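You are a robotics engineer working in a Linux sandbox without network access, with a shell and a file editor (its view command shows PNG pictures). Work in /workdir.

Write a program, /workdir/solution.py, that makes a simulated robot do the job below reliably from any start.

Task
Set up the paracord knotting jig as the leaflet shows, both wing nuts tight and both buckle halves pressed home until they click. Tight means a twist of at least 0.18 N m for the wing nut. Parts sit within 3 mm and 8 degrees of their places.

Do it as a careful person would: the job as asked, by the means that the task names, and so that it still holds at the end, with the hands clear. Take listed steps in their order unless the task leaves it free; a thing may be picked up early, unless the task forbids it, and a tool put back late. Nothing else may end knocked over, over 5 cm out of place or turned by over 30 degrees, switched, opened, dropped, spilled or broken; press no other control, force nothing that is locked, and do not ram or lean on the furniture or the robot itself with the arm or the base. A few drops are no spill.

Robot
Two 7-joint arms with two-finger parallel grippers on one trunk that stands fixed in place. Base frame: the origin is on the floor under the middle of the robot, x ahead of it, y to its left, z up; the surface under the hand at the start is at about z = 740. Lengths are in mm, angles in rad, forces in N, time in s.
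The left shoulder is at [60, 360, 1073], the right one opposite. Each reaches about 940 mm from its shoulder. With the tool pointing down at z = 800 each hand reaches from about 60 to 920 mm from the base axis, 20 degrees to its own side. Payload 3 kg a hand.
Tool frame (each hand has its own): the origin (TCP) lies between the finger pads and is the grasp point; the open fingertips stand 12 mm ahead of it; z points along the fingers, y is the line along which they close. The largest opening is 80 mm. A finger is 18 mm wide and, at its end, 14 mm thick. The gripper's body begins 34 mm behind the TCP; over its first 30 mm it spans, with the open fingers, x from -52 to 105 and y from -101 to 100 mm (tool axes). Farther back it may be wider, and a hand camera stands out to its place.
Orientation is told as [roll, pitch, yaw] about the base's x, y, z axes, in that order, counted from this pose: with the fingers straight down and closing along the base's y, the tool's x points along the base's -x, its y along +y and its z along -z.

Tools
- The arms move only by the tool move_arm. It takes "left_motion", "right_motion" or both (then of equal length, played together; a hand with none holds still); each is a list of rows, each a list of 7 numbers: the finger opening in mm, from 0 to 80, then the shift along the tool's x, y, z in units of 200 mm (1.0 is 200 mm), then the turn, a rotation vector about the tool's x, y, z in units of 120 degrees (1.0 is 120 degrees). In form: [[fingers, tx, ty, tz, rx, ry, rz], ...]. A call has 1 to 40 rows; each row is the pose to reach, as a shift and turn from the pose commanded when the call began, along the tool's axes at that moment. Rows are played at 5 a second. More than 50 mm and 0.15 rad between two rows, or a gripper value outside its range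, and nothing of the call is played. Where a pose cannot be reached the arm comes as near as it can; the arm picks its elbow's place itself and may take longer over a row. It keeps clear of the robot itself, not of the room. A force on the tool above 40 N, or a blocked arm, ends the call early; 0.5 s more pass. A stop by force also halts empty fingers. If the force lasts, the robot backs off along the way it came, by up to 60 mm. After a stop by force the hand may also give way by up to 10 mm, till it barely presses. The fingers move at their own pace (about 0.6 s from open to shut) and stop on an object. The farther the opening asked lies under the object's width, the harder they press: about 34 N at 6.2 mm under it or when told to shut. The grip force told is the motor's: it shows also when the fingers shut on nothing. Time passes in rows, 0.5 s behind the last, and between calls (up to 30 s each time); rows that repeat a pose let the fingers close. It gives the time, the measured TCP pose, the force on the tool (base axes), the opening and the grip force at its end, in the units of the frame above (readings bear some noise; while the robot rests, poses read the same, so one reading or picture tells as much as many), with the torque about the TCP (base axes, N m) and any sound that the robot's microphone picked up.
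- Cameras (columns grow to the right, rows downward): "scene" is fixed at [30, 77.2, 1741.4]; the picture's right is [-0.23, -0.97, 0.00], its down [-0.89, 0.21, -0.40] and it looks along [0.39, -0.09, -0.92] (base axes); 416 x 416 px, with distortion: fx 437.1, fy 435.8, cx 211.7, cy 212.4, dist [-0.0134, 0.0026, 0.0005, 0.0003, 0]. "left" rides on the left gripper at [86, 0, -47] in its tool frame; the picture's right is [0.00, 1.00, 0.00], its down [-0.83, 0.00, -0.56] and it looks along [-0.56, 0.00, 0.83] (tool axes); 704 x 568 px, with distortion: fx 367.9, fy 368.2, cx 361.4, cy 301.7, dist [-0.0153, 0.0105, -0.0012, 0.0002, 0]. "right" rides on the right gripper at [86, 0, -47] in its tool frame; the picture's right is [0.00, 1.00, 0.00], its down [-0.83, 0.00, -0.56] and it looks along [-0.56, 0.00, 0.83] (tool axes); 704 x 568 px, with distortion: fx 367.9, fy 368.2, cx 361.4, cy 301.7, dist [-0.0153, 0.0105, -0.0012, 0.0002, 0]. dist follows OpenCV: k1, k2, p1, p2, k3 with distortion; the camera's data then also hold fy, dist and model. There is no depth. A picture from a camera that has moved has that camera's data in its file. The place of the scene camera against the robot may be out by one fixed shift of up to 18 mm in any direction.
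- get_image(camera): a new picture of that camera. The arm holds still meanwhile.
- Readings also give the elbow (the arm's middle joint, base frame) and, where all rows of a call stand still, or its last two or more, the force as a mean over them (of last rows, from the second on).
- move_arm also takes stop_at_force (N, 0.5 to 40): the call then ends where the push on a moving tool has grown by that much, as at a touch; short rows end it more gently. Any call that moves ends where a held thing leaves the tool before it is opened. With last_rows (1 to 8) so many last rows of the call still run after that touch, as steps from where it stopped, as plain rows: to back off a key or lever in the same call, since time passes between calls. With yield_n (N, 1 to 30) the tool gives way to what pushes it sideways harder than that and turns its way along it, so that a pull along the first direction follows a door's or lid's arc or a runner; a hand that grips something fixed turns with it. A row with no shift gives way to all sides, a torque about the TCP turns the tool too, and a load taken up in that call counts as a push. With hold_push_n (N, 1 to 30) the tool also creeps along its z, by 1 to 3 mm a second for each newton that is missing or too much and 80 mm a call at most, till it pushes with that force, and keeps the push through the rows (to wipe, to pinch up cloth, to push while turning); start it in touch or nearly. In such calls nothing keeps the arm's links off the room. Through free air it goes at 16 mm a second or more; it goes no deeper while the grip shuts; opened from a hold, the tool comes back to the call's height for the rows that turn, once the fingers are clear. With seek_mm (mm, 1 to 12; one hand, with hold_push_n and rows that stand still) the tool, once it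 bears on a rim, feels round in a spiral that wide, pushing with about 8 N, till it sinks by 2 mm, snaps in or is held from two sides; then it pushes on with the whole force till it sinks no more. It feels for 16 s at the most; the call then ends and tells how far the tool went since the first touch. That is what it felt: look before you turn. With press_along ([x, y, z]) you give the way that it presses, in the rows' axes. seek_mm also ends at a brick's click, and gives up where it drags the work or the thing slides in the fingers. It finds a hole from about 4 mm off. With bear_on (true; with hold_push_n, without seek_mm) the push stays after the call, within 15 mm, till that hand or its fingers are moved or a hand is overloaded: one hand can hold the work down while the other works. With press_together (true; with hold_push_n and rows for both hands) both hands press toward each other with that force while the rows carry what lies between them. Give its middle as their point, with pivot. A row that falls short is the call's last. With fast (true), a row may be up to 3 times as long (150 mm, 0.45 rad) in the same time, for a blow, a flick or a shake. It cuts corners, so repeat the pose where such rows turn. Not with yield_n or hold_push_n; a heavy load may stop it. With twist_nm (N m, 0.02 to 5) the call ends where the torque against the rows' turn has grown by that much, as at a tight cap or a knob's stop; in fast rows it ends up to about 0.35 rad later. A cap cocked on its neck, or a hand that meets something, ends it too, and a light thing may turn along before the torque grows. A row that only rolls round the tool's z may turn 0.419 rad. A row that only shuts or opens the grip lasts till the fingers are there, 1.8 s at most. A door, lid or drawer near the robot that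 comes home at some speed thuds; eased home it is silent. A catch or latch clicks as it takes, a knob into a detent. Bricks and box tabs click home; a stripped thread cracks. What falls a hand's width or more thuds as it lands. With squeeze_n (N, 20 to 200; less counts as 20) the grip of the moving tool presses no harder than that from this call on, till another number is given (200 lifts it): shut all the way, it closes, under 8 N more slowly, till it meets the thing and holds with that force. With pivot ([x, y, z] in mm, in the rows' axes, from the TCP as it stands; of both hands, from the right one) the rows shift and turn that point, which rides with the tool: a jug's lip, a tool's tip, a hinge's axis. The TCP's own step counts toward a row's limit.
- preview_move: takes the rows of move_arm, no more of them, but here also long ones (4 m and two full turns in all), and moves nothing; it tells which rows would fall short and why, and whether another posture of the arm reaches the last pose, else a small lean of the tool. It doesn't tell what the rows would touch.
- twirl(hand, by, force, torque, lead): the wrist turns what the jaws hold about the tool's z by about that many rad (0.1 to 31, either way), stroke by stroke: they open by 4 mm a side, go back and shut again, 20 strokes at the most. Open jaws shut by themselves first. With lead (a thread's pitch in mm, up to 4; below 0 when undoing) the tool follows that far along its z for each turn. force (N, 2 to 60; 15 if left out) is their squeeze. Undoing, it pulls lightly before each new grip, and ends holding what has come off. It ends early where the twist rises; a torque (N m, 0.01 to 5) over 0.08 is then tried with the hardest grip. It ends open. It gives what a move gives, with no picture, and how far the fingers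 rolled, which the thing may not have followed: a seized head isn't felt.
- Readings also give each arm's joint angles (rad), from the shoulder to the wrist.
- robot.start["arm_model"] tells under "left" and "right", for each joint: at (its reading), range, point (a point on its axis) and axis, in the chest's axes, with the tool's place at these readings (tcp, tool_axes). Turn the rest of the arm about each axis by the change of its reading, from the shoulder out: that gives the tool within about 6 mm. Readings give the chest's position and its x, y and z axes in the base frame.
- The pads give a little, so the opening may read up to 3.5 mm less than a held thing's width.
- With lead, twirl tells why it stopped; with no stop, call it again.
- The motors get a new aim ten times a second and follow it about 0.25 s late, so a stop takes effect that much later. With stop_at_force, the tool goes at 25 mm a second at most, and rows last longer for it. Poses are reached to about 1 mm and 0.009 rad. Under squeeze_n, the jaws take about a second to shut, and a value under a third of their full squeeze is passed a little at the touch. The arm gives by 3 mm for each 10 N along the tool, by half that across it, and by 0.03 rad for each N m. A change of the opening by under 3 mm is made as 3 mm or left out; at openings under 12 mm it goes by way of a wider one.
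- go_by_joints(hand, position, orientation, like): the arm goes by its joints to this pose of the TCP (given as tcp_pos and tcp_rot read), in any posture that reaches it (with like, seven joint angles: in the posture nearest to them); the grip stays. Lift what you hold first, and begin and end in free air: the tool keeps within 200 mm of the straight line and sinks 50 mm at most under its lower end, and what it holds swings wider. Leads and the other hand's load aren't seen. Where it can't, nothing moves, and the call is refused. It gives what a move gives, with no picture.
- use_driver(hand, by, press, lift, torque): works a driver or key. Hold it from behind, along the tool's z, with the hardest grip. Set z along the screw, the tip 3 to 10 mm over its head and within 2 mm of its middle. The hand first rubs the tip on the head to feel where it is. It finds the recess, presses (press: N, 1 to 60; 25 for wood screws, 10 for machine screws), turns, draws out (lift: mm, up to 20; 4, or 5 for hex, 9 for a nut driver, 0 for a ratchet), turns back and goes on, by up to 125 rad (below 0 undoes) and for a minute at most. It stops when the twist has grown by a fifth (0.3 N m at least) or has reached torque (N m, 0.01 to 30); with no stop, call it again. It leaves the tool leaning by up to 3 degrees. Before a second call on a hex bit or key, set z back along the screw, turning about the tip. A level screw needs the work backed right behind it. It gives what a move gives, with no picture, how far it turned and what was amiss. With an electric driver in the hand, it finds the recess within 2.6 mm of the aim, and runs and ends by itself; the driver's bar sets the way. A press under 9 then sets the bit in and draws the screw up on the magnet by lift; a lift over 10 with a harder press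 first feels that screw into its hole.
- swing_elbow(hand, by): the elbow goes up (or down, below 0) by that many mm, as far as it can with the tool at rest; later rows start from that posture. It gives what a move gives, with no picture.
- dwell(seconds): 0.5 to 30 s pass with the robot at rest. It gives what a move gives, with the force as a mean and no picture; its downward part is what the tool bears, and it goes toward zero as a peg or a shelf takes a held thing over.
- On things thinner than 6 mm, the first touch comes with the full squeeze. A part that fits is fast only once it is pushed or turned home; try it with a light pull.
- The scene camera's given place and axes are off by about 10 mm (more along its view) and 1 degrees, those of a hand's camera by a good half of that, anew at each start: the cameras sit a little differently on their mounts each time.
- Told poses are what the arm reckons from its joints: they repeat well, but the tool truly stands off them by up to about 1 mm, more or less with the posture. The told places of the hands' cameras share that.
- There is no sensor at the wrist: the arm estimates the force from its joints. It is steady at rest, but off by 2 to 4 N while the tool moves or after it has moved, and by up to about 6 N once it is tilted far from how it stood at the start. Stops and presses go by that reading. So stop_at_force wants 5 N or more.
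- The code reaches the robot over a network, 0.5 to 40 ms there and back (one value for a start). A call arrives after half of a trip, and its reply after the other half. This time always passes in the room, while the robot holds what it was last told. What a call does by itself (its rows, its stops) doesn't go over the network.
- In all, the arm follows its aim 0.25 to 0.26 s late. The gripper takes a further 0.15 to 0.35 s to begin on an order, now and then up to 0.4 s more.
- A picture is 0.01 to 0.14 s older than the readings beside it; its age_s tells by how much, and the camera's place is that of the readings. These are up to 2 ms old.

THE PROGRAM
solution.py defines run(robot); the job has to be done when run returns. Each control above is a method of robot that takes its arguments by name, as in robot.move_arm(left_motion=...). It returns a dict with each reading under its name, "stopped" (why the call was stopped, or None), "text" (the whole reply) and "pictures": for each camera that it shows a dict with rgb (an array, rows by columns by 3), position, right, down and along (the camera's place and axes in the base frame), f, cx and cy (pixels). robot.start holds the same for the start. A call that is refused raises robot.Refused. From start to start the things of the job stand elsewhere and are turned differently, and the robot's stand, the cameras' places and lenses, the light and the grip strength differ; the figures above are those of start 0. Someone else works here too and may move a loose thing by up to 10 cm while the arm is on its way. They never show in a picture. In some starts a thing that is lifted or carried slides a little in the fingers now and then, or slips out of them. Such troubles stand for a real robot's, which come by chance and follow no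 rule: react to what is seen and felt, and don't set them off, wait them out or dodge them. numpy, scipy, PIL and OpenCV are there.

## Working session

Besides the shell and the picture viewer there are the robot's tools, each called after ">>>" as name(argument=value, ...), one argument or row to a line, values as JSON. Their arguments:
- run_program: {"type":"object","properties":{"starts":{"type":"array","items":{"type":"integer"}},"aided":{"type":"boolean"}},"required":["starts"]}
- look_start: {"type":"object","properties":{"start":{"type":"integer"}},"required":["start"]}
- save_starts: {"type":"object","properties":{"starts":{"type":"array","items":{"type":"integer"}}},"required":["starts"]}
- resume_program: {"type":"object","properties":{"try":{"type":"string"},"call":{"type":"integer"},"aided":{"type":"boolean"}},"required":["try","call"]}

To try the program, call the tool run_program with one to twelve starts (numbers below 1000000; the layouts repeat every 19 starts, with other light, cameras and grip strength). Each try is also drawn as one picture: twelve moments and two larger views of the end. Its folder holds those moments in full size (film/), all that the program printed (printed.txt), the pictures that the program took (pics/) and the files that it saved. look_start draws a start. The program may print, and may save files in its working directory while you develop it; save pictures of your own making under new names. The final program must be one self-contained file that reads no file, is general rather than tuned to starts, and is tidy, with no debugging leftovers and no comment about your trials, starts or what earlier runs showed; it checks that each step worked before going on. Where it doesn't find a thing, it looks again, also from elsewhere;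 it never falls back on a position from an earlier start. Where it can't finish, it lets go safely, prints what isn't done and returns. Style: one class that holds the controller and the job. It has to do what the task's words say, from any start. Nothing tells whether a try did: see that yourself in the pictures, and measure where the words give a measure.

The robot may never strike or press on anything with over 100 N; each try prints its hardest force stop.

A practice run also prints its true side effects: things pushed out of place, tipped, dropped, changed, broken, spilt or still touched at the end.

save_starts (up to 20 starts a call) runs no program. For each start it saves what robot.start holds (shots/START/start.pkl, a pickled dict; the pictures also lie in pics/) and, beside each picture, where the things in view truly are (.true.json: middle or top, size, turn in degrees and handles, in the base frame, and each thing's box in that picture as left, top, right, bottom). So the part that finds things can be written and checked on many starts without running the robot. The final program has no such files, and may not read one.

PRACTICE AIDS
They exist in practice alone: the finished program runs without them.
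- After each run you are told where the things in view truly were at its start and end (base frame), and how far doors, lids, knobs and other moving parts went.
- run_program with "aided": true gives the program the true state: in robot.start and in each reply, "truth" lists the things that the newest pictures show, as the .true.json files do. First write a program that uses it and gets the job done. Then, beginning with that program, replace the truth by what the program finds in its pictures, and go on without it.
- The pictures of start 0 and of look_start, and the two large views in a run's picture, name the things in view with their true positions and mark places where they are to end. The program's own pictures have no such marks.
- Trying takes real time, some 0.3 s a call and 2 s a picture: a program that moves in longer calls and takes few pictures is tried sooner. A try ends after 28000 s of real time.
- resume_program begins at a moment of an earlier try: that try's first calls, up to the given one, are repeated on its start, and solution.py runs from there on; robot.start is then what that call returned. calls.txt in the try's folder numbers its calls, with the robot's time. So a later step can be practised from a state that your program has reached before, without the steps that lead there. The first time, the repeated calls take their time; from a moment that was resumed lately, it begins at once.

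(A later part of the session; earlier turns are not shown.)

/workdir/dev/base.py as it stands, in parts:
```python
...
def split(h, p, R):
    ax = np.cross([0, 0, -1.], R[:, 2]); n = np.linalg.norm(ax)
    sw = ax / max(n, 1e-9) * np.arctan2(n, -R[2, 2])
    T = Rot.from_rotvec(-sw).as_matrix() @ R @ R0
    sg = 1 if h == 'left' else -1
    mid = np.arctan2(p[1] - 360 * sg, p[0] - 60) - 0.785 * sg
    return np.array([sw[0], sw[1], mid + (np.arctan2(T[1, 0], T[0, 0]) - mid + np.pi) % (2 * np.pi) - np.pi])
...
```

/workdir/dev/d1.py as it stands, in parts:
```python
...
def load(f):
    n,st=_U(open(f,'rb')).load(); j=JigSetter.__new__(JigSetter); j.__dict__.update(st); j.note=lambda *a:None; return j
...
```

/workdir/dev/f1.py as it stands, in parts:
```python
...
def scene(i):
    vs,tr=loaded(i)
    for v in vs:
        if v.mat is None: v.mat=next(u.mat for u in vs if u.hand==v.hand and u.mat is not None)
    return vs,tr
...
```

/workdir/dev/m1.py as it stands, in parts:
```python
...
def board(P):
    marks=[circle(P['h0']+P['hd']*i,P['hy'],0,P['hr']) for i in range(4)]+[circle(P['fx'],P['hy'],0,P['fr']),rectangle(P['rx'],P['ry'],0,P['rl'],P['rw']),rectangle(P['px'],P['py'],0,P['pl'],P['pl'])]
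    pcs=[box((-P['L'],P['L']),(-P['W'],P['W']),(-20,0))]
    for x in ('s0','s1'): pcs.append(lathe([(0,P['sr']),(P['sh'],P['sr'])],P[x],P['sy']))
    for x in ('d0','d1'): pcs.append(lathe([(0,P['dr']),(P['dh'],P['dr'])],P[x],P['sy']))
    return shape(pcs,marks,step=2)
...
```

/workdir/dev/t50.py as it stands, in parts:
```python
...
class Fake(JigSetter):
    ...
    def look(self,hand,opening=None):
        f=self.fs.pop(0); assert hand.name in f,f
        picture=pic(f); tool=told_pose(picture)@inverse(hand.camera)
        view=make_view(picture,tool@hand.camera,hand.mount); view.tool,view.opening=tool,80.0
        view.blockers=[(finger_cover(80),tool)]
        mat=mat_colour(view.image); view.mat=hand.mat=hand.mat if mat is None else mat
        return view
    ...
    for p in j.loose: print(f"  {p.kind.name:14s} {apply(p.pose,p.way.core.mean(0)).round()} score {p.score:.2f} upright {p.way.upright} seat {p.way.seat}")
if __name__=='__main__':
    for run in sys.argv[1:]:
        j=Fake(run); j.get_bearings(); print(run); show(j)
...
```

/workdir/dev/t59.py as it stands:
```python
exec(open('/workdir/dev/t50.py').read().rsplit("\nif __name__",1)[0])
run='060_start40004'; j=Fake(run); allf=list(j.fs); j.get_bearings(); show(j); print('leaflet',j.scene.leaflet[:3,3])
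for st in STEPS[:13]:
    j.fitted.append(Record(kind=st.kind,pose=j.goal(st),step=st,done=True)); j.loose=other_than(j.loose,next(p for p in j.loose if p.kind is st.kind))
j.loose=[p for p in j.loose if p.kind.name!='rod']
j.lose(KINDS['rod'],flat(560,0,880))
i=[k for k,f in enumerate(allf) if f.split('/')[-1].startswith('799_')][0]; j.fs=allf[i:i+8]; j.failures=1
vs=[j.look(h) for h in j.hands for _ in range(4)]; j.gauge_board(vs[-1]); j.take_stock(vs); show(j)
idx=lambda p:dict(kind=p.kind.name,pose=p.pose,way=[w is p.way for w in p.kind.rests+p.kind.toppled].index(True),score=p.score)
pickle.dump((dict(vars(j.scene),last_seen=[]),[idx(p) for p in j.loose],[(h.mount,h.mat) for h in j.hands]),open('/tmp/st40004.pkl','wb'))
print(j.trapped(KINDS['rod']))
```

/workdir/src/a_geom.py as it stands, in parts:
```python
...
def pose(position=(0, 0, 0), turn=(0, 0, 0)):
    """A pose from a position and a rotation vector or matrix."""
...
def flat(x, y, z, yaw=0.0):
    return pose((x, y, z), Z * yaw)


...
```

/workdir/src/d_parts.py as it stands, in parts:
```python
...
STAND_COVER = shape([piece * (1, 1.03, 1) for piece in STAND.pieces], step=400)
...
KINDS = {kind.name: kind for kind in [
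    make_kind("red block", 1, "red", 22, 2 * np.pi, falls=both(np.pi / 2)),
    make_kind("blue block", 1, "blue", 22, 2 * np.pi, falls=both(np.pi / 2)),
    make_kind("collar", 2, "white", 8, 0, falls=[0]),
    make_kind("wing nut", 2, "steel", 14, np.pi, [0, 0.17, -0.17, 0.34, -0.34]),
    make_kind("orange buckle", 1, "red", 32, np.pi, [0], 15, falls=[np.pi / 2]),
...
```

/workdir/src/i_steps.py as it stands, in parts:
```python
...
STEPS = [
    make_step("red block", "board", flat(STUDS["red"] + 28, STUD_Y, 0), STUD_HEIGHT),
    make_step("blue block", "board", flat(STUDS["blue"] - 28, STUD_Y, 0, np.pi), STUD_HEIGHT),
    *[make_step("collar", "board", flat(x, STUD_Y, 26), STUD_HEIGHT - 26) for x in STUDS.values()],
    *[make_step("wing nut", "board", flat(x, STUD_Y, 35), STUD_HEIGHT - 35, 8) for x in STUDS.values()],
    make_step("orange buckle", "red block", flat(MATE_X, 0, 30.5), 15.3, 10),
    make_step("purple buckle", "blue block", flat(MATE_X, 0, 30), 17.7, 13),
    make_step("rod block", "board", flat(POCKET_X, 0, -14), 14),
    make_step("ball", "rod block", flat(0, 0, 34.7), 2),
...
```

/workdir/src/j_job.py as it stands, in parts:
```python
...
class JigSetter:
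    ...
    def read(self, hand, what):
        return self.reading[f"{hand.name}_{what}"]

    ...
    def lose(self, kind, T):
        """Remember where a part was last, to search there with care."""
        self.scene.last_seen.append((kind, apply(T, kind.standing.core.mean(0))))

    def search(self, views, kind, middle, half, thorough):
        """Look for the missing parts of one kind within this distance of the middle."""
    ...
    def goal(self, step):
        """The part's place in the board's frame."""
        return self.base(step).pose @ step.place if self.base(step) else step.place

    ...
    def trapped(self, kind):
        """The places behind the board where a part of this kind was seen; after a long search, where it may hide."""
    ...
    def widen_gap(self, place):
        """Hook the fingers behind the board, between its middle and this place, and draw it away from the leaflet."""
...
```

```bash
cd /workdir && export OMP_NUM_THREADS=1 OPENBLAS_NUM_THREADS=1; P=060_start400; (python dev/t57.py ${P}01,710,25,-90 ${P}02,509,27,-91 ${P}03,507,125,-90 ${P}05,607,23,-90 ${P}06,561,-27,-90 ${P}07,609,-77,-89 ${P}08,510,-25,-89 ${P}09,547,-3,89 ${P}10,495,85,94 ${P}11,710,25,-90 ${P}12,507,24,-90 > /tmp/m060.txt 2>&1 &); time python dev/t59.py | tail -14
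```

```text
  rod            [546. 302. 829.] score 0.66 upright True seat 15
  rod            [543. 350. 829.] score 0.58 upright True seat 15
  wing nut       [287. 408. 748.] score 0.75 upright False seat 0.0
  wing nut       [ 407. -141.  748.] score 0.60 upright False seat 0.0
leaflet [588.33022232   5.35906966 740.        ]
board [508.  24. 760.] racks [array([469., 322.]), array([ 455., -245.])]
  rod            [ 494. -112.  846.] score 0.72 upright True seat 15
  spacer         [313.   6. 745.] score 0.79 upright True seat 0.0
  peg            [312. 329. 761.] score 0.70 upright True seat 0.0
  peg            [288. 190. 761.] score 0.66 upright True seat 0.0
  peg            [576. 417. 761.] score 0.66 upright True seat 0.0
  peg            [603. 323. 747.] score 0.62 upright False seat 0.0
  fid            [ 530. -222.  779.] score 0.84 upright True seat 15
[]
real	2m8.323s
user	1m41.347s
sys	0m2.053s
```

```bash
cd /workdir && cat > dev/t60.py <<'EOF'
exec(open('/workdir/dev/t50.py').read().rsplit("\nif __name__",1)[0])
def state():
    run='060_start40004'; j=Fake(run); j.allf=list(j.fs); sc,loose,ms=pickle.load(open('/tmp/st40004.pkl','rb')); j.scene=Record(**sc)
    for h,(m,mat) in zip(j.hands,ms): h.mount,h.mat=m,mat; h.aim=h.home
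    for st in STEPS[:13]:
        j.fitted.append(Record(kind=st.kind,pose=j.goal(st)@flat(0,0,0,-np.pi/2*(st.kind.name=='rod block')),step=st,done=True))
    for d in loose:
        k=KINDS[d['kind']]
        if k.name!='rod': j.loose.append(Record(kind=k,pose=d['pose'],way=(k.rests+k.toppled)[d['way']],score=d['score']))
    j.lose(KINDS['rod'],flat(560,0,880)); return j
if __name__=='__main__':
  j=state()
  for n,fl in ((799,1),(841,2)):
    i=[k for k,f in enumerate(j.allf) if f.split('/')[-1].startswith(f'{n}_')][0]; j.fs=j.allf[i:i+8]; j.failures=fl
    vs=[j.look(h) for h in j.hands for _ in range(4)]
    for v in vs: v.blockers.append((STAND_COVER,j.scene.leaflet))
    j.loose=[p for p in j.loose if p.kind.name!='rod']
    j.search(vs,KINDS['rod'],j.scene.board[:2,3],(330,520),True)
    for p in j.loose:
        if p.kind.name=='rod': print(n,round(p.score,2),p.pose[:3,3].round(),p.pose[:3,2].round(2),p.way.upright)
    pl=j.trapped(KINDS['rod']); print('trapped',pl)
    try: j.widen_gap(pl[0] if pl else np.array([568,-49,745.]))
    except Exception as e: print('widen:',repr(e))
EOF
export OMP_NUM_THREADS=1 OPENBLAS_NUM_THREADS=1; time python dev/t60.py
```

```text
trapped [array([5.60009830e+02, 6.54433286e-03, 9.37397187e+02])]
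widen: IndexError('pop from empty list')
trapped [array([5.60009830e+02, 6.54433286e-03, 9.37397187e+02])]
widen: IndexError('pop from empty list')
real	3m10.089s
user	2m50.800s
sys	0m6.304s
```

```bash
cat /tmp/m060.txt; cd /workdir; cmp solution.py /tmp/final_v2.py && echo same; wc solution.py; pgrep -af python | head
```

```text
start40001 wing xy 0.6 z +1.1 tilt 0.1 (0.50) | wing xy 0.7 z +2.0 tilt 0.0 (0.57) | orange xy 0.5 z +1.2 tilt 0.3 (0.55) | purple xy 0.6 z +2.3 tilt 0.2 (0.55) | fid xy 1.0 z +0.1 tilt 0.2 (0.75)
start40002 wing xy 0.1 z +0.5 tilt 0.0 (0.63) | wing xy 0.3 z +0.6 tilt 0.1 (0.63) | orange xy 0.4 z -0.6 tilt 0.1 (0.66) | purple xy 0.6 z +1.2 tilt 0.1 (0.59) | fid xy 0.6 z -0.3 tilt 0.1 (0.76)
start40003 wing xy 0.5 z -0.0 tilt 0.0 (0.63) | wing xy 0.2 z +0.5 tilt 0.1 (0.64) | orange xy 0.2 z +0.0 tilt 0.3 (0.68) | purple xy 0.4 z +1.3 tilt 0.0 (0.61) | fid xy 0.4 z -0.3 tilt 0.1 (0.76)
start40005 wing xy 0.2 z +0.2 tilt 0.0 (0.59) | wing xy 0.2 z +0.4 tilt 0.1 (0.65) | orange xy 0.1 z +0.3 tilt 0.4 (0.70) | purple xy 0.7 z +1.0 tilt 0.0 (0.57) | fid xy 0.3 z -0.4 tilt 0.3 (0.74)
start40006 wing xy 0.0 z +0.5 tilt 0.1 (0.65) | wing xy 0.1 z +0.6 tilt 0.1 (0.62) | orange xy 0.8 z -0.4 tilt 0.2 (0.68) | purple xy 0.7 z +1.3 tilt 0.1 (0.61) | fid xy 0.4 z -0.2 tilt 0.1 (0.80)
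start40007 wing xy 0.1 z +0.5 tilt 0.0 (0.62) | wing xy 0.4 z +0.9 tilt 0.0 (0.62) | orange xy 0.4 z +0.4 tilt 0.3 (0.64) | purple xy 0.9 z +1.5 tilt 0.2 (0.57) | fid xy 0.6 z -0.1 tilt 0.2 (0.74)
start40008 wing xy 0.1 z +0.5 tilt 0.0 (0.63) | wing xy 0.2 z +0.5 tilt 0.0 (0.69) | orange xy 0.7 z -0.5 tilt 0.1 (0.67) | purple xy 0.3 z +1.2 tilt 0.1 (0.61) | fid xy 0.3 z -0.2 tilt 0.2 (0.74)
start40009 wing xy 0.6 z +5.4 tilt 0.0 (0.56) | wing xy 0.2 z +0.6 tilt 0.1 (0.53) | orange xy 1.2 z +0.5 tilt 0.1 (0.54) | purple xy 0.7 z +2.1 tilt 0.2 (0.47) | fid xy 0.7 z -0.1 tilt 0.1 (0.75)
same
  2064  14006 111095 solution.py
```

```bash
cd /workdir; ls; ls -d tries/060* 2>/dev/null; cat dev/t57.py
```

```text
dev
pics
runs
shots
solution.py
src
start0
exec(open('/workdir/dev/t50.py').read().rsplit("\nif __name__",1)[0])
import re
def measure(run,end):
    j=Fake(run); allf=list(j.fs); j.find_board()
    for h in j.hands:
        j.gauge_camera(h); [j.look(h) for _ in range(3)]
    j.fs=allf[-4:]; views=[j.look(j.hands['right' in f]) for f in list(j.fs)]
    j.scene.board=flat(end[0],end[1],760,np.radians(end[2]))
    for st in STEPS: j.fitted.append(Record(kind=st.kind,pose=j.goal(st),step=st,done=True))
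    for v in views: j.gauge_board(v); v.board=j.scene.board
    out=[]
    for p in j.fitted:
        k=p.kind
        if k.name not in ('wing nut','orange buckle','purple buckle','fid'): continue
        seen,fit=j.gauge_fitted(views,p)
        if k.name!='fid':
            yaws=np.arange(0,np.pi,0.1) if k.name=='wing nut' else [0]
            c=sorted([p.pose@flat(0,0,z,a) for z in np.arange(-1,8.1,1.0 if k.name=='wing nut' else 0.5) for a in yaws],key=lambda T:-backing(seen,k.body,T))[:4]
            fit=max([refine(seen,k.body,T,T,[1,1,1,.005,.005,.05]) for T in c],key=lambda T:backing(seen,k.body,T))
        D=inverse(p.pose)@fit
        out.append(f"{k.name.split()[0]} xy {norm(D[:2,3]):.1f} z {D[2,3]:+.1f} tilt {np.degrees(np.arccos(min(D[2,2],1))):.1f} ({backing(seen,k.body,fit):.2f})")
    print(run[4:],' | '.join(out),flush=True)
for a in sys.argv[1:]:
    run,*e=a.split(','); measure(run,[float(x) for x in e])
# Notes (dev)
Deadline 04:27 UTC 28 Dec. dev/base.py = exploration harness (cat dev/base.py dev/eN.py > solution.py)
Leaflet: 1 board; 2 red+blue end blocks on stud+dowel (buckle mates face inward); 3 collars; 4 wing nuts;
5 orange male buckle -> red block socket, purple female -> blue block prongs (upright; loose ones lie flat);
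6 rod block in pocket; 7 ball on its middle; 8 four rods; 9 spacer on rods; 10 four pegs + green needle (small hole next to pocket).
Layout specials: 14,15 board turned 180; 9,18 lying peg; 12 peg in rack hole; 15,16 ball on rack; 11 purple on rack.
Board identical in all layouts (checked to 0.1mm). calibrate() in src/e_hand.py works on all 38 hands with 3 views (yaw 0, .8 + pitch .55; fingers OPEN); dev/cal19.pkl; loaded(i) gives calibrated views.
```

```bash
cd /workdir; ls runs | tail -15; ls runs/060_start40009; cat runs/060_start40009/printed.txt; cat runs/060_start40009/calls.txt | grep -n -i -E "twist|twirl" | head -80; cat /tmp/m060.txt | tail -4
```

```text
055_start20010
055_start20011
055_start20012
060_start40001
060_start40002
060_start40003
060_start40004
060_start40005
060_start40006
060_start40007
060_start40008
060_start40009
060_start40010
060_start40011
060_start40012
calls.txt
film
film.png
pics
printed.txt
solution.py
The jig is set up.
start40008 wing xy 0.1 z +0.5 tilt 0.0 (0.63) | wing xy 0.2 z +0.5 tilt 0.0 (0.69) | orange xy 0.7 z -0.5 tilt 0.1 (0.67) | purple xy 0.3 z +1.2 tilt 0.1 (0.61) | fid xy 0.3 z -0.2 tilt 0.2 (0.74)
start40009 wing xy 0.6 z +5.4 tilt 0.0 (0.56) | wing xy 0.2 z +0.6 tilt 0.1 (0.53) | orange xy 1.2 z +0.5 tilt 0.1 (0.54) | purple xy 0.7 z +2.1 tilt 0.2 (0.47) | fid xy 0.7 z -0.1 tilt 0.1 (0.75)
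start40010 wing xy 0.1 z +0.4 tilt 0.1 (0.63) | wing xy 0.3 z +0.2 tilt 0.1 (0.57) | orange xy 1.1 z +0.3 tilt 0.2 (0.62) | purple xy 0.3 z +1.3 tilt 0.1 (0.56) | fid xy 0.6 z -0.2 tilt 0.2 (0.69)
start40011 wing xy 0.5 z +0.8 tilt 0.0 (0.51) | wing xy 0.1 z +0.9 tilt 0.0 (0.55) | orange xy 0.6 z +0.1 tilt 0.2 (0.55) | purple xy 0.7 z +1.2 tilt 0.1 (0.53) | fid xy 0.0 z -0.4 tilt 0.3 (0.71)
```

```bash
cd /workdir; cat src/j_job*
```

```text
# ---------------------------------------------------------------- the robot and the job

class JigSetter:
    """Sets up the knotting jig. A step that goes wrong raises an error, and is then tried afresh."""

    def __init__(self, robot):
        self.robot, self.reading = robot, robot.start
        self.hands = [Record(name="left", side=1), Record(name="right", side=-1)]
        for hand in self.hands:
            hand.home, hand.mount, hand.mat, hand.held = tool_pose(PARKING * (1, hand.side, 1)), np.eye(4), None, None
            hand.aim, hand.opening = self.tool(hand), self.read(hand, "gripper_width")
            hand.camera = inverse(hand.aim) @ told_pose(robot.start["pictures"][hand.name])
        self.scene = Record(board=None, leaflet=None, racks=[], mat=None, mat_half=None, last_seen=[])
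        self.loose, self.fitted, self.mishaps = [], [], []
        self.clicked, self.widened, self.failures, self.straightened = False, False, 0, 0

    # ------------------------------------------------------------ arms

    def read(self, hand, what):
        return self.reading[f"{hand.name}_{what}"]

    def tool(self, hand):
        turn = Rotation.from_euler("xyz", self.read(hand, "tcp_rot")).as_matrix()
        return pose(self.read(hand, "tcp_pos"), turn @ TOOL_DOWN)

    def other(self, hand):
        return self.hands[hand is self.hands[0]]

    def mishap(self, hand, T, what):
        """Remember that this pose gave trouble, so that later plans shun it. Gives the error to raise."""
        self.mishaps.append((hand.side, T))
        return RuntimeError(what)

    def motion(self, hand, poses):
        """These poses as the rows of a call. The turn runs on past a half turn without a jump."""
        rows, turn = [], np.zeros(3)
        for D in inverse(hand.aim) @ poses:
            turn = min(turn_of(D), turn_of(D) - 2 * np.pi * unit(turn_of(D)), key=lambda option: norm(option - turn))
            rows.append([np.clip(hand.opening, 0, 80), *D[:3, 3] / 200, *turn / np.radians(120)])
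        return {f"{hand.name}_motion": np.array(rows).tolist()}

    def can_follow(self, hand, poses):
        """Whether the arm gets through these poses from its present posture."""
        some = poses[::-1 - (len(poses) - 1) // 40][::-1]
        return "fall short" not in self.robot.preview_move(**self.motion(hand, some))["text"]

    def play(self, hand, poses, **options):
        """Send the tool through these poses, one a row. Tells whether that was stopped."""
        for first in range(0, len(poses), 40):
            batch = poses[first:first + 40]
            self.reading = self.robot.move_arm(**self.motion(hand, batch), **options)
            short = "out of reach" in self.reading["text"]
            hand.aim = self.tool(hand) if short or self.reading["stopped"] or "hold_push_n" in options else batch[-1]
            self.clicked |= bool(re.search("heard.*(snap|click)", self.reading["text"]))
            if short:
                raise self.mishap(hand, poses[-1], f"the {hand.name} arm is at the end of its reach")
            if self.reading["stopped"]:
                return True
        return False

    def rows(self, hand, targets, speed):
        stops = [hand.aim, *targets]
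        return [T for a, b in zip(stops, targets) for T in between(hand.side, a, b, speed / 5, 0.14)]

    def move(self, hand, *targets, speed=220, rest=0, **options):
        """Move through free air, and check that the tool got there."""
        stopped = self.play(hand, self.rows(hand, targets, speed) + [targets[-1]] * rest, **options)
        if stopped or norm(self.tool(hand)[:3, 3] - targets[-1][:3, 3]) > 15:
            hand.aim = self.tool(hand)
            raise self.mishap(hand, targets[-1], f"the {hand.name} hand did not get there: {self.reading['stopped']}")

    def settle(self, hand, target, tolerance=0.7):
        """Bring the tool gently and exactly to a pose nearby."""
        for _ in range(3):
            self.move(hand, target, speed=25, rest=2, stop_at_force=12)
            miss = inverse(target) @ self.tool(hand)
            if norm(miss[:3, 3]) < tolerance and norm(turn_of(miss)) < 0.009:
                return
            hand.aim = self.tool(hand)

    def rise(self, hand, height, speed=100):
        self.move(hand, moved(hand.aim, Z * height), speed=speed)

    def grip(self, hand, opening):
        hand.opening = max(opening, 0.0)
        self.play(hand, [hand.aim])
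        return self.read(hand, "gripper_width")

    def pinches(self, hand):
        """Whether anything keeps the fingers apart."""
        return hand.held is not None and self.read(hand, "gripper_width") > hand.opening + 1

    def holds(self, hand):
        return hand.held is not None and -4.5 < self.read(hand, "gripper_width") - hand.held.width < 2.5

    def obstacles(self, *without):
        """All that is known to be in the way, as (body, pose). Low parts count as higher, for the finger ends."""
        scene, board = self.scene, self.scene.board
        things = [(RACK, T) for T in scene.racks] + [(STAND, scene.leaflet), (BOARD, board)]
        things += [(body, flat(scene.leaflet[0, 3], board[1, 3], TABLE)) for body in SURROUNDINGS]
        things += [(part.kind.body, board @ part.pose) for part in other_than(self.fitted, *without)]
        return things + [(part.kind.body, moved(part.pose, Z * 4 * (part.way.size[2] < 25)))
                         for part in other_than(self.loose, *without)]

    def bulk(self, hand):
        """The hand and its load, also as far down as it may have slid, as (body, pose in the tool frame)."""
        held = hand.held
        if not held:
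            return [(hand_shape(round(hand.opening)), np.eye(4))]
        slid = moved(inverse(held.grip.pose), Z * SLIDE)
        return [(hand_shape(round(held.width)), np.eye(4)), (held.kind.body, held.pose), (held.kind.body, slid)]

    def way_to(self, hand, goal):
        """The lowest way to the goal on which the hand and its load clear everything; a tight one is taken slowly."""
        start, idle, side = hand.aim, self.other(hand), hand.side
        obstacles = self.obstacles() + [(body, idle.aim @ at) for body, at in self.bulk(idle)]
        room = lambda T: min(gaps(body, T @ at, obstacles).min() for body, at in self.bulk(hand))
        ends = [(T[:2, 3], room(T) - 1, np.array(leeway(side, T)[:2]) - 1) for T in (start, goal)]
        wanted = lambda T: min(18, *(gap + 0.1 * norm(T[:2, 3] - place) for place, gap, _ in ends))
        least = lambda T: np.min([(25, 10), *(spare + 0.2 * norm(T[:2, 3] - place) for place, _, spare in ends)], 0)
        ways, (front, middle) = [[start, goal]], self.scene.leaflet[:2, 3]
        for aside, back, rise in product((0, 60), (0, 80, 160, -80), (0, 30, 60, 100, 150)):
            first, last = (moved(T, Y * aside * np.sign(T[1, 3] - middle) * (T[0, 3] > front)) for T in (start, goal))
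            up, over = (moved(T, Z * (max(start[2, 3], goal[2, 3]) + rise - T[2, 3])) for T in (first, last))
            x = max(up[0, 3], over[0, 3]) - back
            across = [moved(T, X * (x - T[0, 3]) * (back < 0 or x < T[0, 3])) for T in (up, over)]
            ways.append([start, first, up, *across, over, last, goal])
        for share, way in product((1.0, 0.45), ways if room(goal) > -1 - SLIDE / 2 * bool(hand.held) else []):
            poses = [into_reach(side, T, least(T)) for a, b in zip(way, way[1:]) if not np.allclose(a, b)
                     for T in between(side, a, b, 33 * share, 0.135 * share)]
            if all(room(T) >= min(wanted(T), share * wanted(T)) for T in poses):
                return poses or [goal]
        raise self.mishap(hand, goal, f"no clear way for the {hand.name} hand")

    def travel(self, hand, goal):
        """Move to the goal. An arm that would wind itself up on the way starts afresh from its parking place."""
        poses = self.way_to(hand, goal)
        if not self.can_follow(hand, poses):
            self.draw_back(hand, moved(hand.aim, Z * max(TABLE + 220 - hand.aim[2, 3], 0)))
            if hand.aim[2, 3] > TABLE + 180 - 15 * self.failures:
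                self.unwind(hand)
            poses = self.way_to(hand, goal)
            if not self.can_follow(hand, poses):
                raise self.mishap(hand, goal, f"the {hand.name} arm cannot reach far enough")
        self.move(hand, *poses)

    def unwind(self, hand):
        """Go by the joints to the parking place, into an easy posture."""
        self.reading = self.robot.go_by_joints(hand=hand.name, position=hand.home[:3, 3].tolist(),
                                               orientation=[0, 0, 0], like=EASY_POSTURE)
        hand.aim = hand.home

    def park(self, hand):
        if norm(hand.aim[:3, 3] - hand.home[:3, 3]) > 1:
            self.travel(hand, hand.home)
            self.unwind(hand)

    # ------------------------------------------------------------ looking

    def look(self, hand, opening=None):
        """A picture from the hand's camera, once the arm has come to rest and the fingers are at this opening."""
        hand.opening = opening or hand.opening
        self.play(hand, [hand.aim] * (6 if abs(hand.opening - self.read(hand, "gripper_width")) > 10 else 2))
        picture = self.robot.get_image(camera=hand.name)["pictures"][hand.name]
        tool = pose(self.tool(hand)[:3, 3], told_pose(picture)[:3, :3] @ hand.camera[:3, :3].T)
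        view = make_view(picture, tool @ hand.camera, hand.mount)
        view.tool, view.opening = tool, self.read(hand, "gripper_width")
        view.blockers = [(finger_cover(round(view.opening)), tool)]
        mat = mat_colour(view.image)
        view.mat = hand.mat = hand.mat if mat is None else mat
        return view

    def look_at(self, hand, point, distance, yaw=0.0, lean=0.0):
        camera = tool_pose((0, 0, 0), yaw, lean) @ hand.camera
        self.travel(hand, into_reach(hand.side, tool_pose(point - distance * camera[:3, 2] - camera[:3, 3], yaw, lean)))
        return self.look(hand, 80)

    def find_board(self):
        """Look over the bench with both hands till the board and the leaflet behind it are found."""
        scene, grid = self.scene, make_grid((250, -600), (1000, 600), 4)
        for ahead in (450, 560, 380):
            views = []
            for hand in self.hands:
                self.move(hand, tool_pose((ahead, 25 + hand.side * 190, 1090), lean=-0.3))
                views.append(self.look(hand, 80))
                hand.mount = seat_camera(views[-1])
            score, scene.board = find_slabs(views, BOARD, "light wood", grid, TABLE + BOARD_HEIGHT, 2 * BOARD_HALF)[0]
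            scene.leaflet = find_leaflet(views, scene.board)
            self.note("found", score, backing(views, LEAFLET, scene.leaflet), scene.leaflet[:3, 3])
            if score > 0.25 and backing(views, LEAFLET, scene.leaflet) > 0.17:
                return views
        raise RuntimeError("the board and the leaflet were not found")

    def gauge_camera(self, hand):
        """Find how the hand's camera sits on its mount; if the views leave doubt, again from other places."""
        fits = []
        for aside in (70, 20, 120):
            spot = self.scene.board[:3, 3] + Y * hand.side * aside
            near = [self.look_at(hand, spot, 220, *angles) for angles in ((0, 0), (0.8, 0), (0, -0.55))]
            fits.append(calibrate(near, self.scene.board))
            if fits[-1][0] > 0.42:
                break
        _, hand.mount, self.scene.board = max(fits, key=lambda fit: fit[0])

    def get_bearings(self):
        """Gauge both cameras on the board, and find everything on the bench."""
        scene, views = self.scene, self.find_board()
        for hand, first in zip(self.hands, list(views)):
            self.park(self.other(hand))
            self.gauge_camera(hand)
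            first.camera = first.told @ hand.mount
            views += self.survey_side(hand)
        scene.leaflet = find_leaflet(views, scene.board)
        grid = make_grid(scene.board[:2, 3] - (450, 650), scene.board[:2, 3] + (450, 650), 4)
        scene.mat, scene.mat_half = find_mat(views, grid, TABLE)
        self.take_stock(views)

    def survey_side(self, hand):
        """Pictures from above of the hand's half of the bench: after a failure more, and from other places."""
        views, shift = [], (0, -35, 15, -70)[self.failures % 4]
        for x, y in [(-130, 40), (-130, 300), (60, 330)] + [(20, 60)] * bool(self.failures):
            place = self.scene.board[:2, 3] + (x + shift, hand.side * (y - shift))
            self.travel(hand, into_reach(hand.side, tool_pose((*place, 970), lean=-0.42)))
            views.append(self.look(hand, 80))
        return views

    def take_stock(self, views):
        """Find the racks and the parts that are still loose."""
        scene, middle = self.scene, self.scene.board[:2, 3]
        for view in views:
            view.blockers.append((STAND_COVER, scene.leaflet))
        racks = find_slabs(views, RACK, "dark wood", make_grid(middle - (330, 520), middle + (280, 520), 4),
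                           scene.board[2, 3], 2 * RACK_HALF)
        scene.racks = [T for score, T in racks[:2] if score > 0.42]
        former, self.loose = self.loose, []
        if self.failures:
            self.search_places(views)
        for name in SEARCH_ORDER:
            self.search(views, KINDS[name], middle, (330, 520), False)
        wanted = [step.kind.name for step in self.open_steps()[:1] if self.failures]
        self.loose = [part for part in self.loose
                      if part.kind.name not in wanted or part.score > 0.56 or part.way.seat]
        for name in sorted(SEARCH_ORDER, key=wanted.count):
            self.search(views, KINDS[name], middle, (330, 520), True)
        for part in former:  # one that showed poorly this time, or not at all, gets a closer look later
            vague = [fit for fit in other_than(self.loose, *former) if fit.kind is part.kind
                     and fit.score < min(part.score, 0.45) and norm((fit.pose - part.pose)[:2, 3]) < 50]
            others = other_than(self.loose, *vague[:1])
            if (vague or self.missing(part.kind)) and not overlaps(part, others):
                self.loose = others + [part]

    def missing(self, kind):
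        held = [hand.held for hand in self.hands if hand.held]
        return kind.count - sum(part.kind is kind for part in self.loose + self.fitted + held)

    def lose(self, kind, T):
        """Remember where a part was last, to search there with care."""
        self.scene.last_seen.append((kind, apply(T, kind.standing.core.mean(0))))

    def search(self, views, kind, middle, half, thorough):
        """Look for the missing parts of one kind within this distance of the middle."""
        scene, count, grid = self.scene, self.missing(kind), make_grid(middle - half, middle + half, 2)
        if not count:
            return
        region = inside(scene.mat, scene.mat_half + 70, grid.places)
< truncated lines 266-677 >
...meError(f"the {step.kind.name} sits too badly in the fingers")
        return target

    def enter(self, hand, step, target):
        """Let the part gently into the mouth of its place, and on down.

        One that would tip if it were pressed on a rim is tried a little aside instead."""
        for aside in PROBES[:None if step.kind.name in TIPPY else 1]:
            aim = moved(target, self.scene.board[:3, :2] @ aside)
            self.settle(hand, moved(aim, Z * (step.entry + 3)), 0.5)
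            stopped = self.lower(hand, moved(aim, Z * max(step.entry - 5, -3)), 7)
            self.note("mouth", stopped, self.tool(hand)[2, 3] - target[2, 3])
            if not stopped:
                return self.lower(hand, moved(aim, -Z * 3))

    def insert(self, hand, step, turn):
        """Put the held part in its place."""
        for _ in range(3):
            target = self.line_up(hand, step, turn)
            self.enter(hand, step, target)
            short = self.tool(hand)[2, 3] - target[2, 3]
            self.note("lower", short, (inverse(target) @ self.tool(hand))[:3, 3])
            for rows, options in ((9, {}), (3, {"seek_mm": 2.5}), (3, {"seek_mm": 3.5})):
                if short > step.rest:
                    self.press(hand, 9, rows, **options)
                    short = self.tool(hand)[2, 3] - target[2, 3]
                    self.note("feel", short, (inverse(target) @ self.tool(hand))[:3, 3])
            self.check_load(hand)
            if short <= step.rest:
                return
            self.rise(hand, max(step.entry + 15 - short, 5), speed=40)
        raise RuntimeError(f"the {step.kind.name} does not go into its place")

    def twist(self, hand, start, angle, **options):
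        """Turn the nut on to this angle from the start of the stroke. Tells whether it got tight."""
        end = start @ pose(Z * angle / (2 * np.pi) * PITCH, Z * angle)
        while self.play(hand, self.rows(hand, [end], 50), twist_nm=TIGHT, **options):
            firm = self.play(hand, [hand.aim @ pose(turn=Z * 0.03 * i) for i in range(1, 16)], twist_nm=TIGHT)
            self.note("twist", firm, attitude(hand.side, self.tool(hand))[1])
            if firm or attitude(hand.side, hand.aim)[1] < attitude(hand.side, end)[1]:
                return firm
        return False

    def take_nut(self, hand, start):
        """Shut the fingers on the hub of a nut on its stud, which turns its wings into line. Tells if they hold it."""
        width = UPRIGHT_GRIPS["wing nut"][0]
        for angle in (0, np.pi / 2):
            self.move(hand, start @ pose(turn=Z * angle), rest=1)
            self.settle(hand, hand.aim)
            if abs(self.grip(hand, width - 9) - width) < 3.5:
                return True
            self.grip(hand, width + WING_ROOM)
        return False

    def screw_down(self, nut, fitting):
        """Run the nut down its stud by half turns till it is tight."""
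        hand, step = fitting.hand, nut.step
        for stroke in range(24):
            if stroke % 4 == 0:
                board = self.gauge_base(self.look(hand, fitting.opening), step)
                start = board @ step.place @ fitting.turn @ fitting.grip.pose
            if not self.take_nut(hand, start):
                break
            engage = stroke == 12 or stroke == 0 and self.failures  # its thread may not have caught yet
            tight = self.twist(hand, start, np.pi, **{"hold_push_n": 4} if engage else {})
            self.grip(hand, fitting.opening)
            if tight:
                turned = inverse(self.scene.board) @ hand.aim @ inverse(fitting.grip.pose)
                nut.pose = step.place @ flat(0, 0, 0, yaw_of(turned))
                self.note("strokes", stroke)
                return
        self.fitted = other_than(self.fitted, nut)
        raise RuntimeError("the wing nut does not get tight")

    def click_home(self, hand):
        """Press a buckle half onto its mate till it clicks, and take the load off again."""
        for force in (18, 30):
            if not self.clicked:
                self.press(hand, force, 6)
                self.note("press", force, self.clicked, self.tool(hand)[2, 3], self.read(hand, "contact_force"))
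        self.press(hand, 2, 6)
        self.note("unload", self.tool(hand)[2, 3], self.read(hand, "contact_force"))
        if not self.clicked:
            raise RuntimeError(f"the {hand.held.kind.name} does not click")

    # ------------------------------------------------------------ the job

    def fetch(self, step):
        """Get a part for this step into a hand, upright. Gives the way to fit it."""
        for _ in range(8):
            plan = self.plan_fetch(step)
            self.note("plan", plan)
            if not self.pick(plan):
                continue
            if plan.fitting is None:
                self.put_down(plan.put)
                continue
            if not plan.part.way.upright:
                self.hand_over(plan.fitting.hand, plan.fitting.grip)
            return plan.fitting
        raise RuntimeError(f"no {step.kind.name} could be taken")

    def put_in(self, step):
        """Fetch a part and put it in its place; a nut gets its first half turn. Gives the way it was held."""
        fitting = self.fetch(step)
        hand, self.clicked = fitting.hand, False
        self.insert(hand, step, fitting.turn)
        if "buckle" in step.kind.name:
            self.click_home(hand)
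        hand.held = None
        self.fitted.append(Record(kind=step.kind, pose=self.goal(step) @ fitting.turn, step=step, done=False))
        if step.kind.name == "wing nut":
            self.twist(hand, hand.aim, np.pi, hold_push_n=4)
        self.grip(hand, fitting.opening)
        return fitting

    def go_back_to(self, part):
        """Bring an open hand to a part that is in its place. Gives the way to hold it."""
        fittings = self.fittings(part.step, part)
        if not fittings:
            raise RuntimeError(f"the {part.kind.name} cannot be reached in its place")
        fitting = fittings[0]
        self.park(self.other(fitting.hand))
        fitting.hand.opening = fitting.opening
        self.travel(fitting.hand, moved(fitting.pose @ fitting.grip.pose, Z * 45))
        self.gauge_board(self.look(fitting.hand))
        self.settle(fitting.hand, self.scene.board @ self.goal(part.step) @ fitting.turn @ fitting.grip.pose)
        return fitting

    def do_step(self, step):
        """Do one step of the leaflet, or what is left of it, and look whether the part sits in its place."""
        fitting = self.go_back_to(self.part_at(step)) if self.part_at(step) else self.put_in(step)
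        hand, part = fitting.hand, self.part_at(step)
        if step.kind.name == "wing nut":
            self.screw_down(part, fitting)
        part.done = True
        self.rise(hand, 55)
        self.check_places([self.look(hand)], [part])

    def doubtful(self, views, parts, least):
        """The fitted parts that these views should show in their places, but do not."""
        scores = [[] for _ in parts]
        for view in views:
            self.gauge_board(view)
            view.board = self.scene.board
            for part, found in zip(parts, scores):
                found += self.shows(view, part)
        return [part for part, found in zip(parts, scores) if max(found, default=1) < least]

    def check_places(self, views, parts):
        """Strike off a part that shows in its place neither in these views nor in two closer ones."""
        for part in self.doubtful(views, [part for part in parts if part.kind.name not in FELT_HOME], 0.4):
            place = apply(self.scene.board @ part.pose, part.kind.standing.core.mean(0))
            hand = self.hands[int(place[1] < 0)]
            self.park(self.other(hand))
            if self.doubtful([self.look_at(hand, place, 200, 0, lean) for lean in (0, -0.4)], [part], 0.3):
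                self.fitted = other_than(self.fitted, part)
                self.lose(part.kind, self.scene.board @ part.pose)
                raise RuntimeError(f"the {part.kind.name} is not in its place")

    def inspect(self):
        """Look at the whole jig from both ends. Tells whether all is well; a fid that leans is to be put in again."""
        views = []
        for hand in self.hands:
            self.park(self.other(hand))
            views += [self.look_at(hand, self.scene.board[:3, 3] + (0, hand.side * aside, 30), 230, 0, lean)
                      for aside, lean in ((150, 0), (60, -0.4))]
        self.check_places(views, self.fitted)
        fid = self.part_at(STEPS[-1])
        _, fit = self.gauge_fitted(views, fid)
        self.note("fid", np.degrees(turn_of(inverse(fid.pose) @ fit)))
        if norm(turn_of(inverse(fid.pose) @ fit)) < 0.06 or self.straightened == 3:
            return True
        self.straightened += 1
        self.fitted = other_than(self.fitted, fid)
        self.loose.append(Record(kind=fid.kind, score=0.0, pose=self.scene.board @ fit, way=fid.kind.rests[0]))
        return False

    def draw_back(self, hand, target):
        """Move gently toward the target, as far as that goes."""
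        with suppress(RuntimeError):
            self.play(hand, self.rows(hand, [target], 40), stop_at_force=12)

    def free_hands(self):
        """Draw both hands back from what they touch, and set down what they hold."""
        for hand in sorted(self.hands, key=self.holds):
            hand.aim, width = self.tool(hand), self.read(hand, "gripper_width")
            if hand.held:
                self.lose(hand.held.kind, hand.aim @ hand.held.pose)
            if self.holds(hand) or self.pinches(hand) and hand.aim[2, 3] > TABLE + 60 and not self.other(hand).held:
                hand.held.width = width
                self.draw_back(hand, moved(hand.aim, Z * 50))
            else:
                self.release(hand, max(width + 4, hand.held.width + 6) if hand.held else hand.opening)
                if hand.aim[2, 3] < TABLE + 250:
                    self.draw_back(hand, hand.aim @ pose(-Z * 50))
        for hand in sorted(self.hands, key=self.holds):
            if self.holds(hand):
                part, grip = changed(hand.held, pose=hand.aim @ hand.held.pose), hand.held.grip
                plan = Record(hand=hand, part=part, grip=grip, opening=grip.width + 10, tilt=0.0)
                self.put_down(self.plan_put(plan, [], self.obstacles()))
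            hand.held = None
            self.park(hand)

    def trapped(self, kind):
        """The places behind the board where a part of this kind was seen; after a long search, where it may hide."""
        board, lost = self.scene.board, self.missing(kind) > 0
        places = [part.pose[:3, 3] for part in self.loose if part.kind is kind]
        places += [place for other, place in self.scene.last_seen if other is kind and lost]
        gap = board @ pose(Y * np.sign(board[0, 1]) * (BOARD_HALF[1] + 25))
        places = [place for place in places if inside(gap, (215, 28), place)]
        return places + [gap[:3, 3]] * (lost and self.failures > 3)

    def widen_gap(self, place):
        """Hook the fingers behind the board, between its middle and this place, and draw it away from the leaflet."""
        board, back = self.scene.board, np.sign(self.scene.board[0, 1])
        along = np.clip(apply(inverse(board), place)[0] / 3, -60, 60)
        hooks = [board @ flat(along + x, back * (BOARD_HALF[1] + 9 + gap), -7, back * np.pi / 2)
                 for x in (0, 30, -30, 60, -60) for gap in (3, 6)]
        grips = [make_grip(tool_pose(Z * lowest_grip(lean), 0, lean), 50, lean) for lean in (0, 0.18, 0.35)]
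        plan = min((self.hold(hand, grip, hooks, self.obstacles(), [10]) for hand in self.hands for grip in grips),
                   key=lambda option: option.cost)
        if plan.cost == np.inf:
            raise RuntimeError("the fingers do not fit behind the board")
        hand = plan.hand
        self.park(self.other(hand))
        self.travel(hand, moved(plan.pose @ plan.grip.pose, Z * HOVER))
        self.gauge_board(self.look(hand, plan.opening))
        hook = self.scene.board @ inverse(board) @ plan.pose @ plan.grip.pose
        self.settle(hand, moved(hook, Z * 15))
        self.move(hand, hook, speed=15, stop_at_force=7)
        self.widened = True
        self.play(hand, self.rows(hand, [moved(hook, -X * 35)], 20), stop_at_force=20)
        self.move(hand, moved(hand.aim, X * 6), moved(hand.aim, X * 6 + Z * HOVER), speed=60)
        self.scene.board = moved(self.scene.board, -X * 28)
        self.gauge_board(self.look(hand))

    def recover(self):
        """Empty the hands and look for all the loose parts again, each time from other places."""
        self.free_hands()
        places = [place for step in self.open_steps()[:1] for place in self.trapped(step.kind)]
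        if places and self.failures > 1 and not self.widened:
            with suppress(RuntimeError):
                self.widen_gap(places[0])
            self.free_hands()
        views = []
        for hand in self.hands:
            self.park(self.other(hand))
            views += self.survey_side(hand)
            self.gauge_board(views[-1])
        self.take_stock(views)

    def withdraw(self):
        """Leave the hands empty and clear. Where that fails, a load is set down right under the hand."""
        try:
            self.free_hands()
        except Exception as trouble:
            print(f"Trouble: {trouble}")
            for hand in self.hands:
                with suppress(RuntimeError, self.robot.Refused):
                    if self.pinches(hand):
                        self.lower(hand, moved(hand.aim, Z * (TABLE + 13 - hand.aim[2, 3])))
                        self.release(hand, hand.held.width + 10)
                    self.rise(hand, max(900 - hand.aim[2, 3], 0), speed=40)

    def open_steps(self):
        return [step for step in STEPS if not (self.part_at(step) and self.part_at(step).done)]

    def run(self):
        inspected = False
        for _ in range(5 * len(STEPS)):
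            try:
                if self.scene.mat is None:
                    self.get_bearings()
                elif self.failures:
                    self.recover()
                if self.open_steps():
                    self.do_step(self.open_steps()[0])
                else:
                    inspected = self.inspect()
                self.failures = 0
            except Exception as trouble:
                self.note("trouble", trouble)
                print(f"Trouble: {trouble}")
                self.failures += 1
            if inspected or self.failures == 8:
                break
        if self.scene.leaflet is not None:
            self.withdraw()
        for name in dict.fromkeys(step.kind.name for step in self.open_steps()):
            print(f"Not done: {name}")
        print("The jig is set up." if inspected else "The job is not finished.")


def run(robot):
    JigSetter(robot).run()
```

```bash
cd /workdir; head -5 runs/060_start40009/calls.txt | cut -c1-300; wc runs/060_start40009/calls.txt; grep -n -i -E "twist|stop" runs/060_start40009/calls.txt | cut -c1-200 | head -60; ls runs/060_start40009/pics | tail -12; ls runs/060_start40009/film
```

```text
1 1.6 s move_arm
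2 2.5 s move_arm
3 2.5 s get_image
4 7.0 s move_arm
5 7.9 s move_arm
  770  3080 16669 runs/060_start40009/calls.txt
791_right.json
791_right.png
800_right.json
800_right.png
807_left.json
807_left.png
811_left.json
811_left.png
818_right.json
818_right.png
822_right.json
822_right.png
00_0s.png
01_38s.png
02_110s.png
03_161s.png
04_222s.png
05_307s.png
06_475s.png
07_659s.png
08_815s.png
09_952s.png
10_1183s.png
11_1314s.png
```

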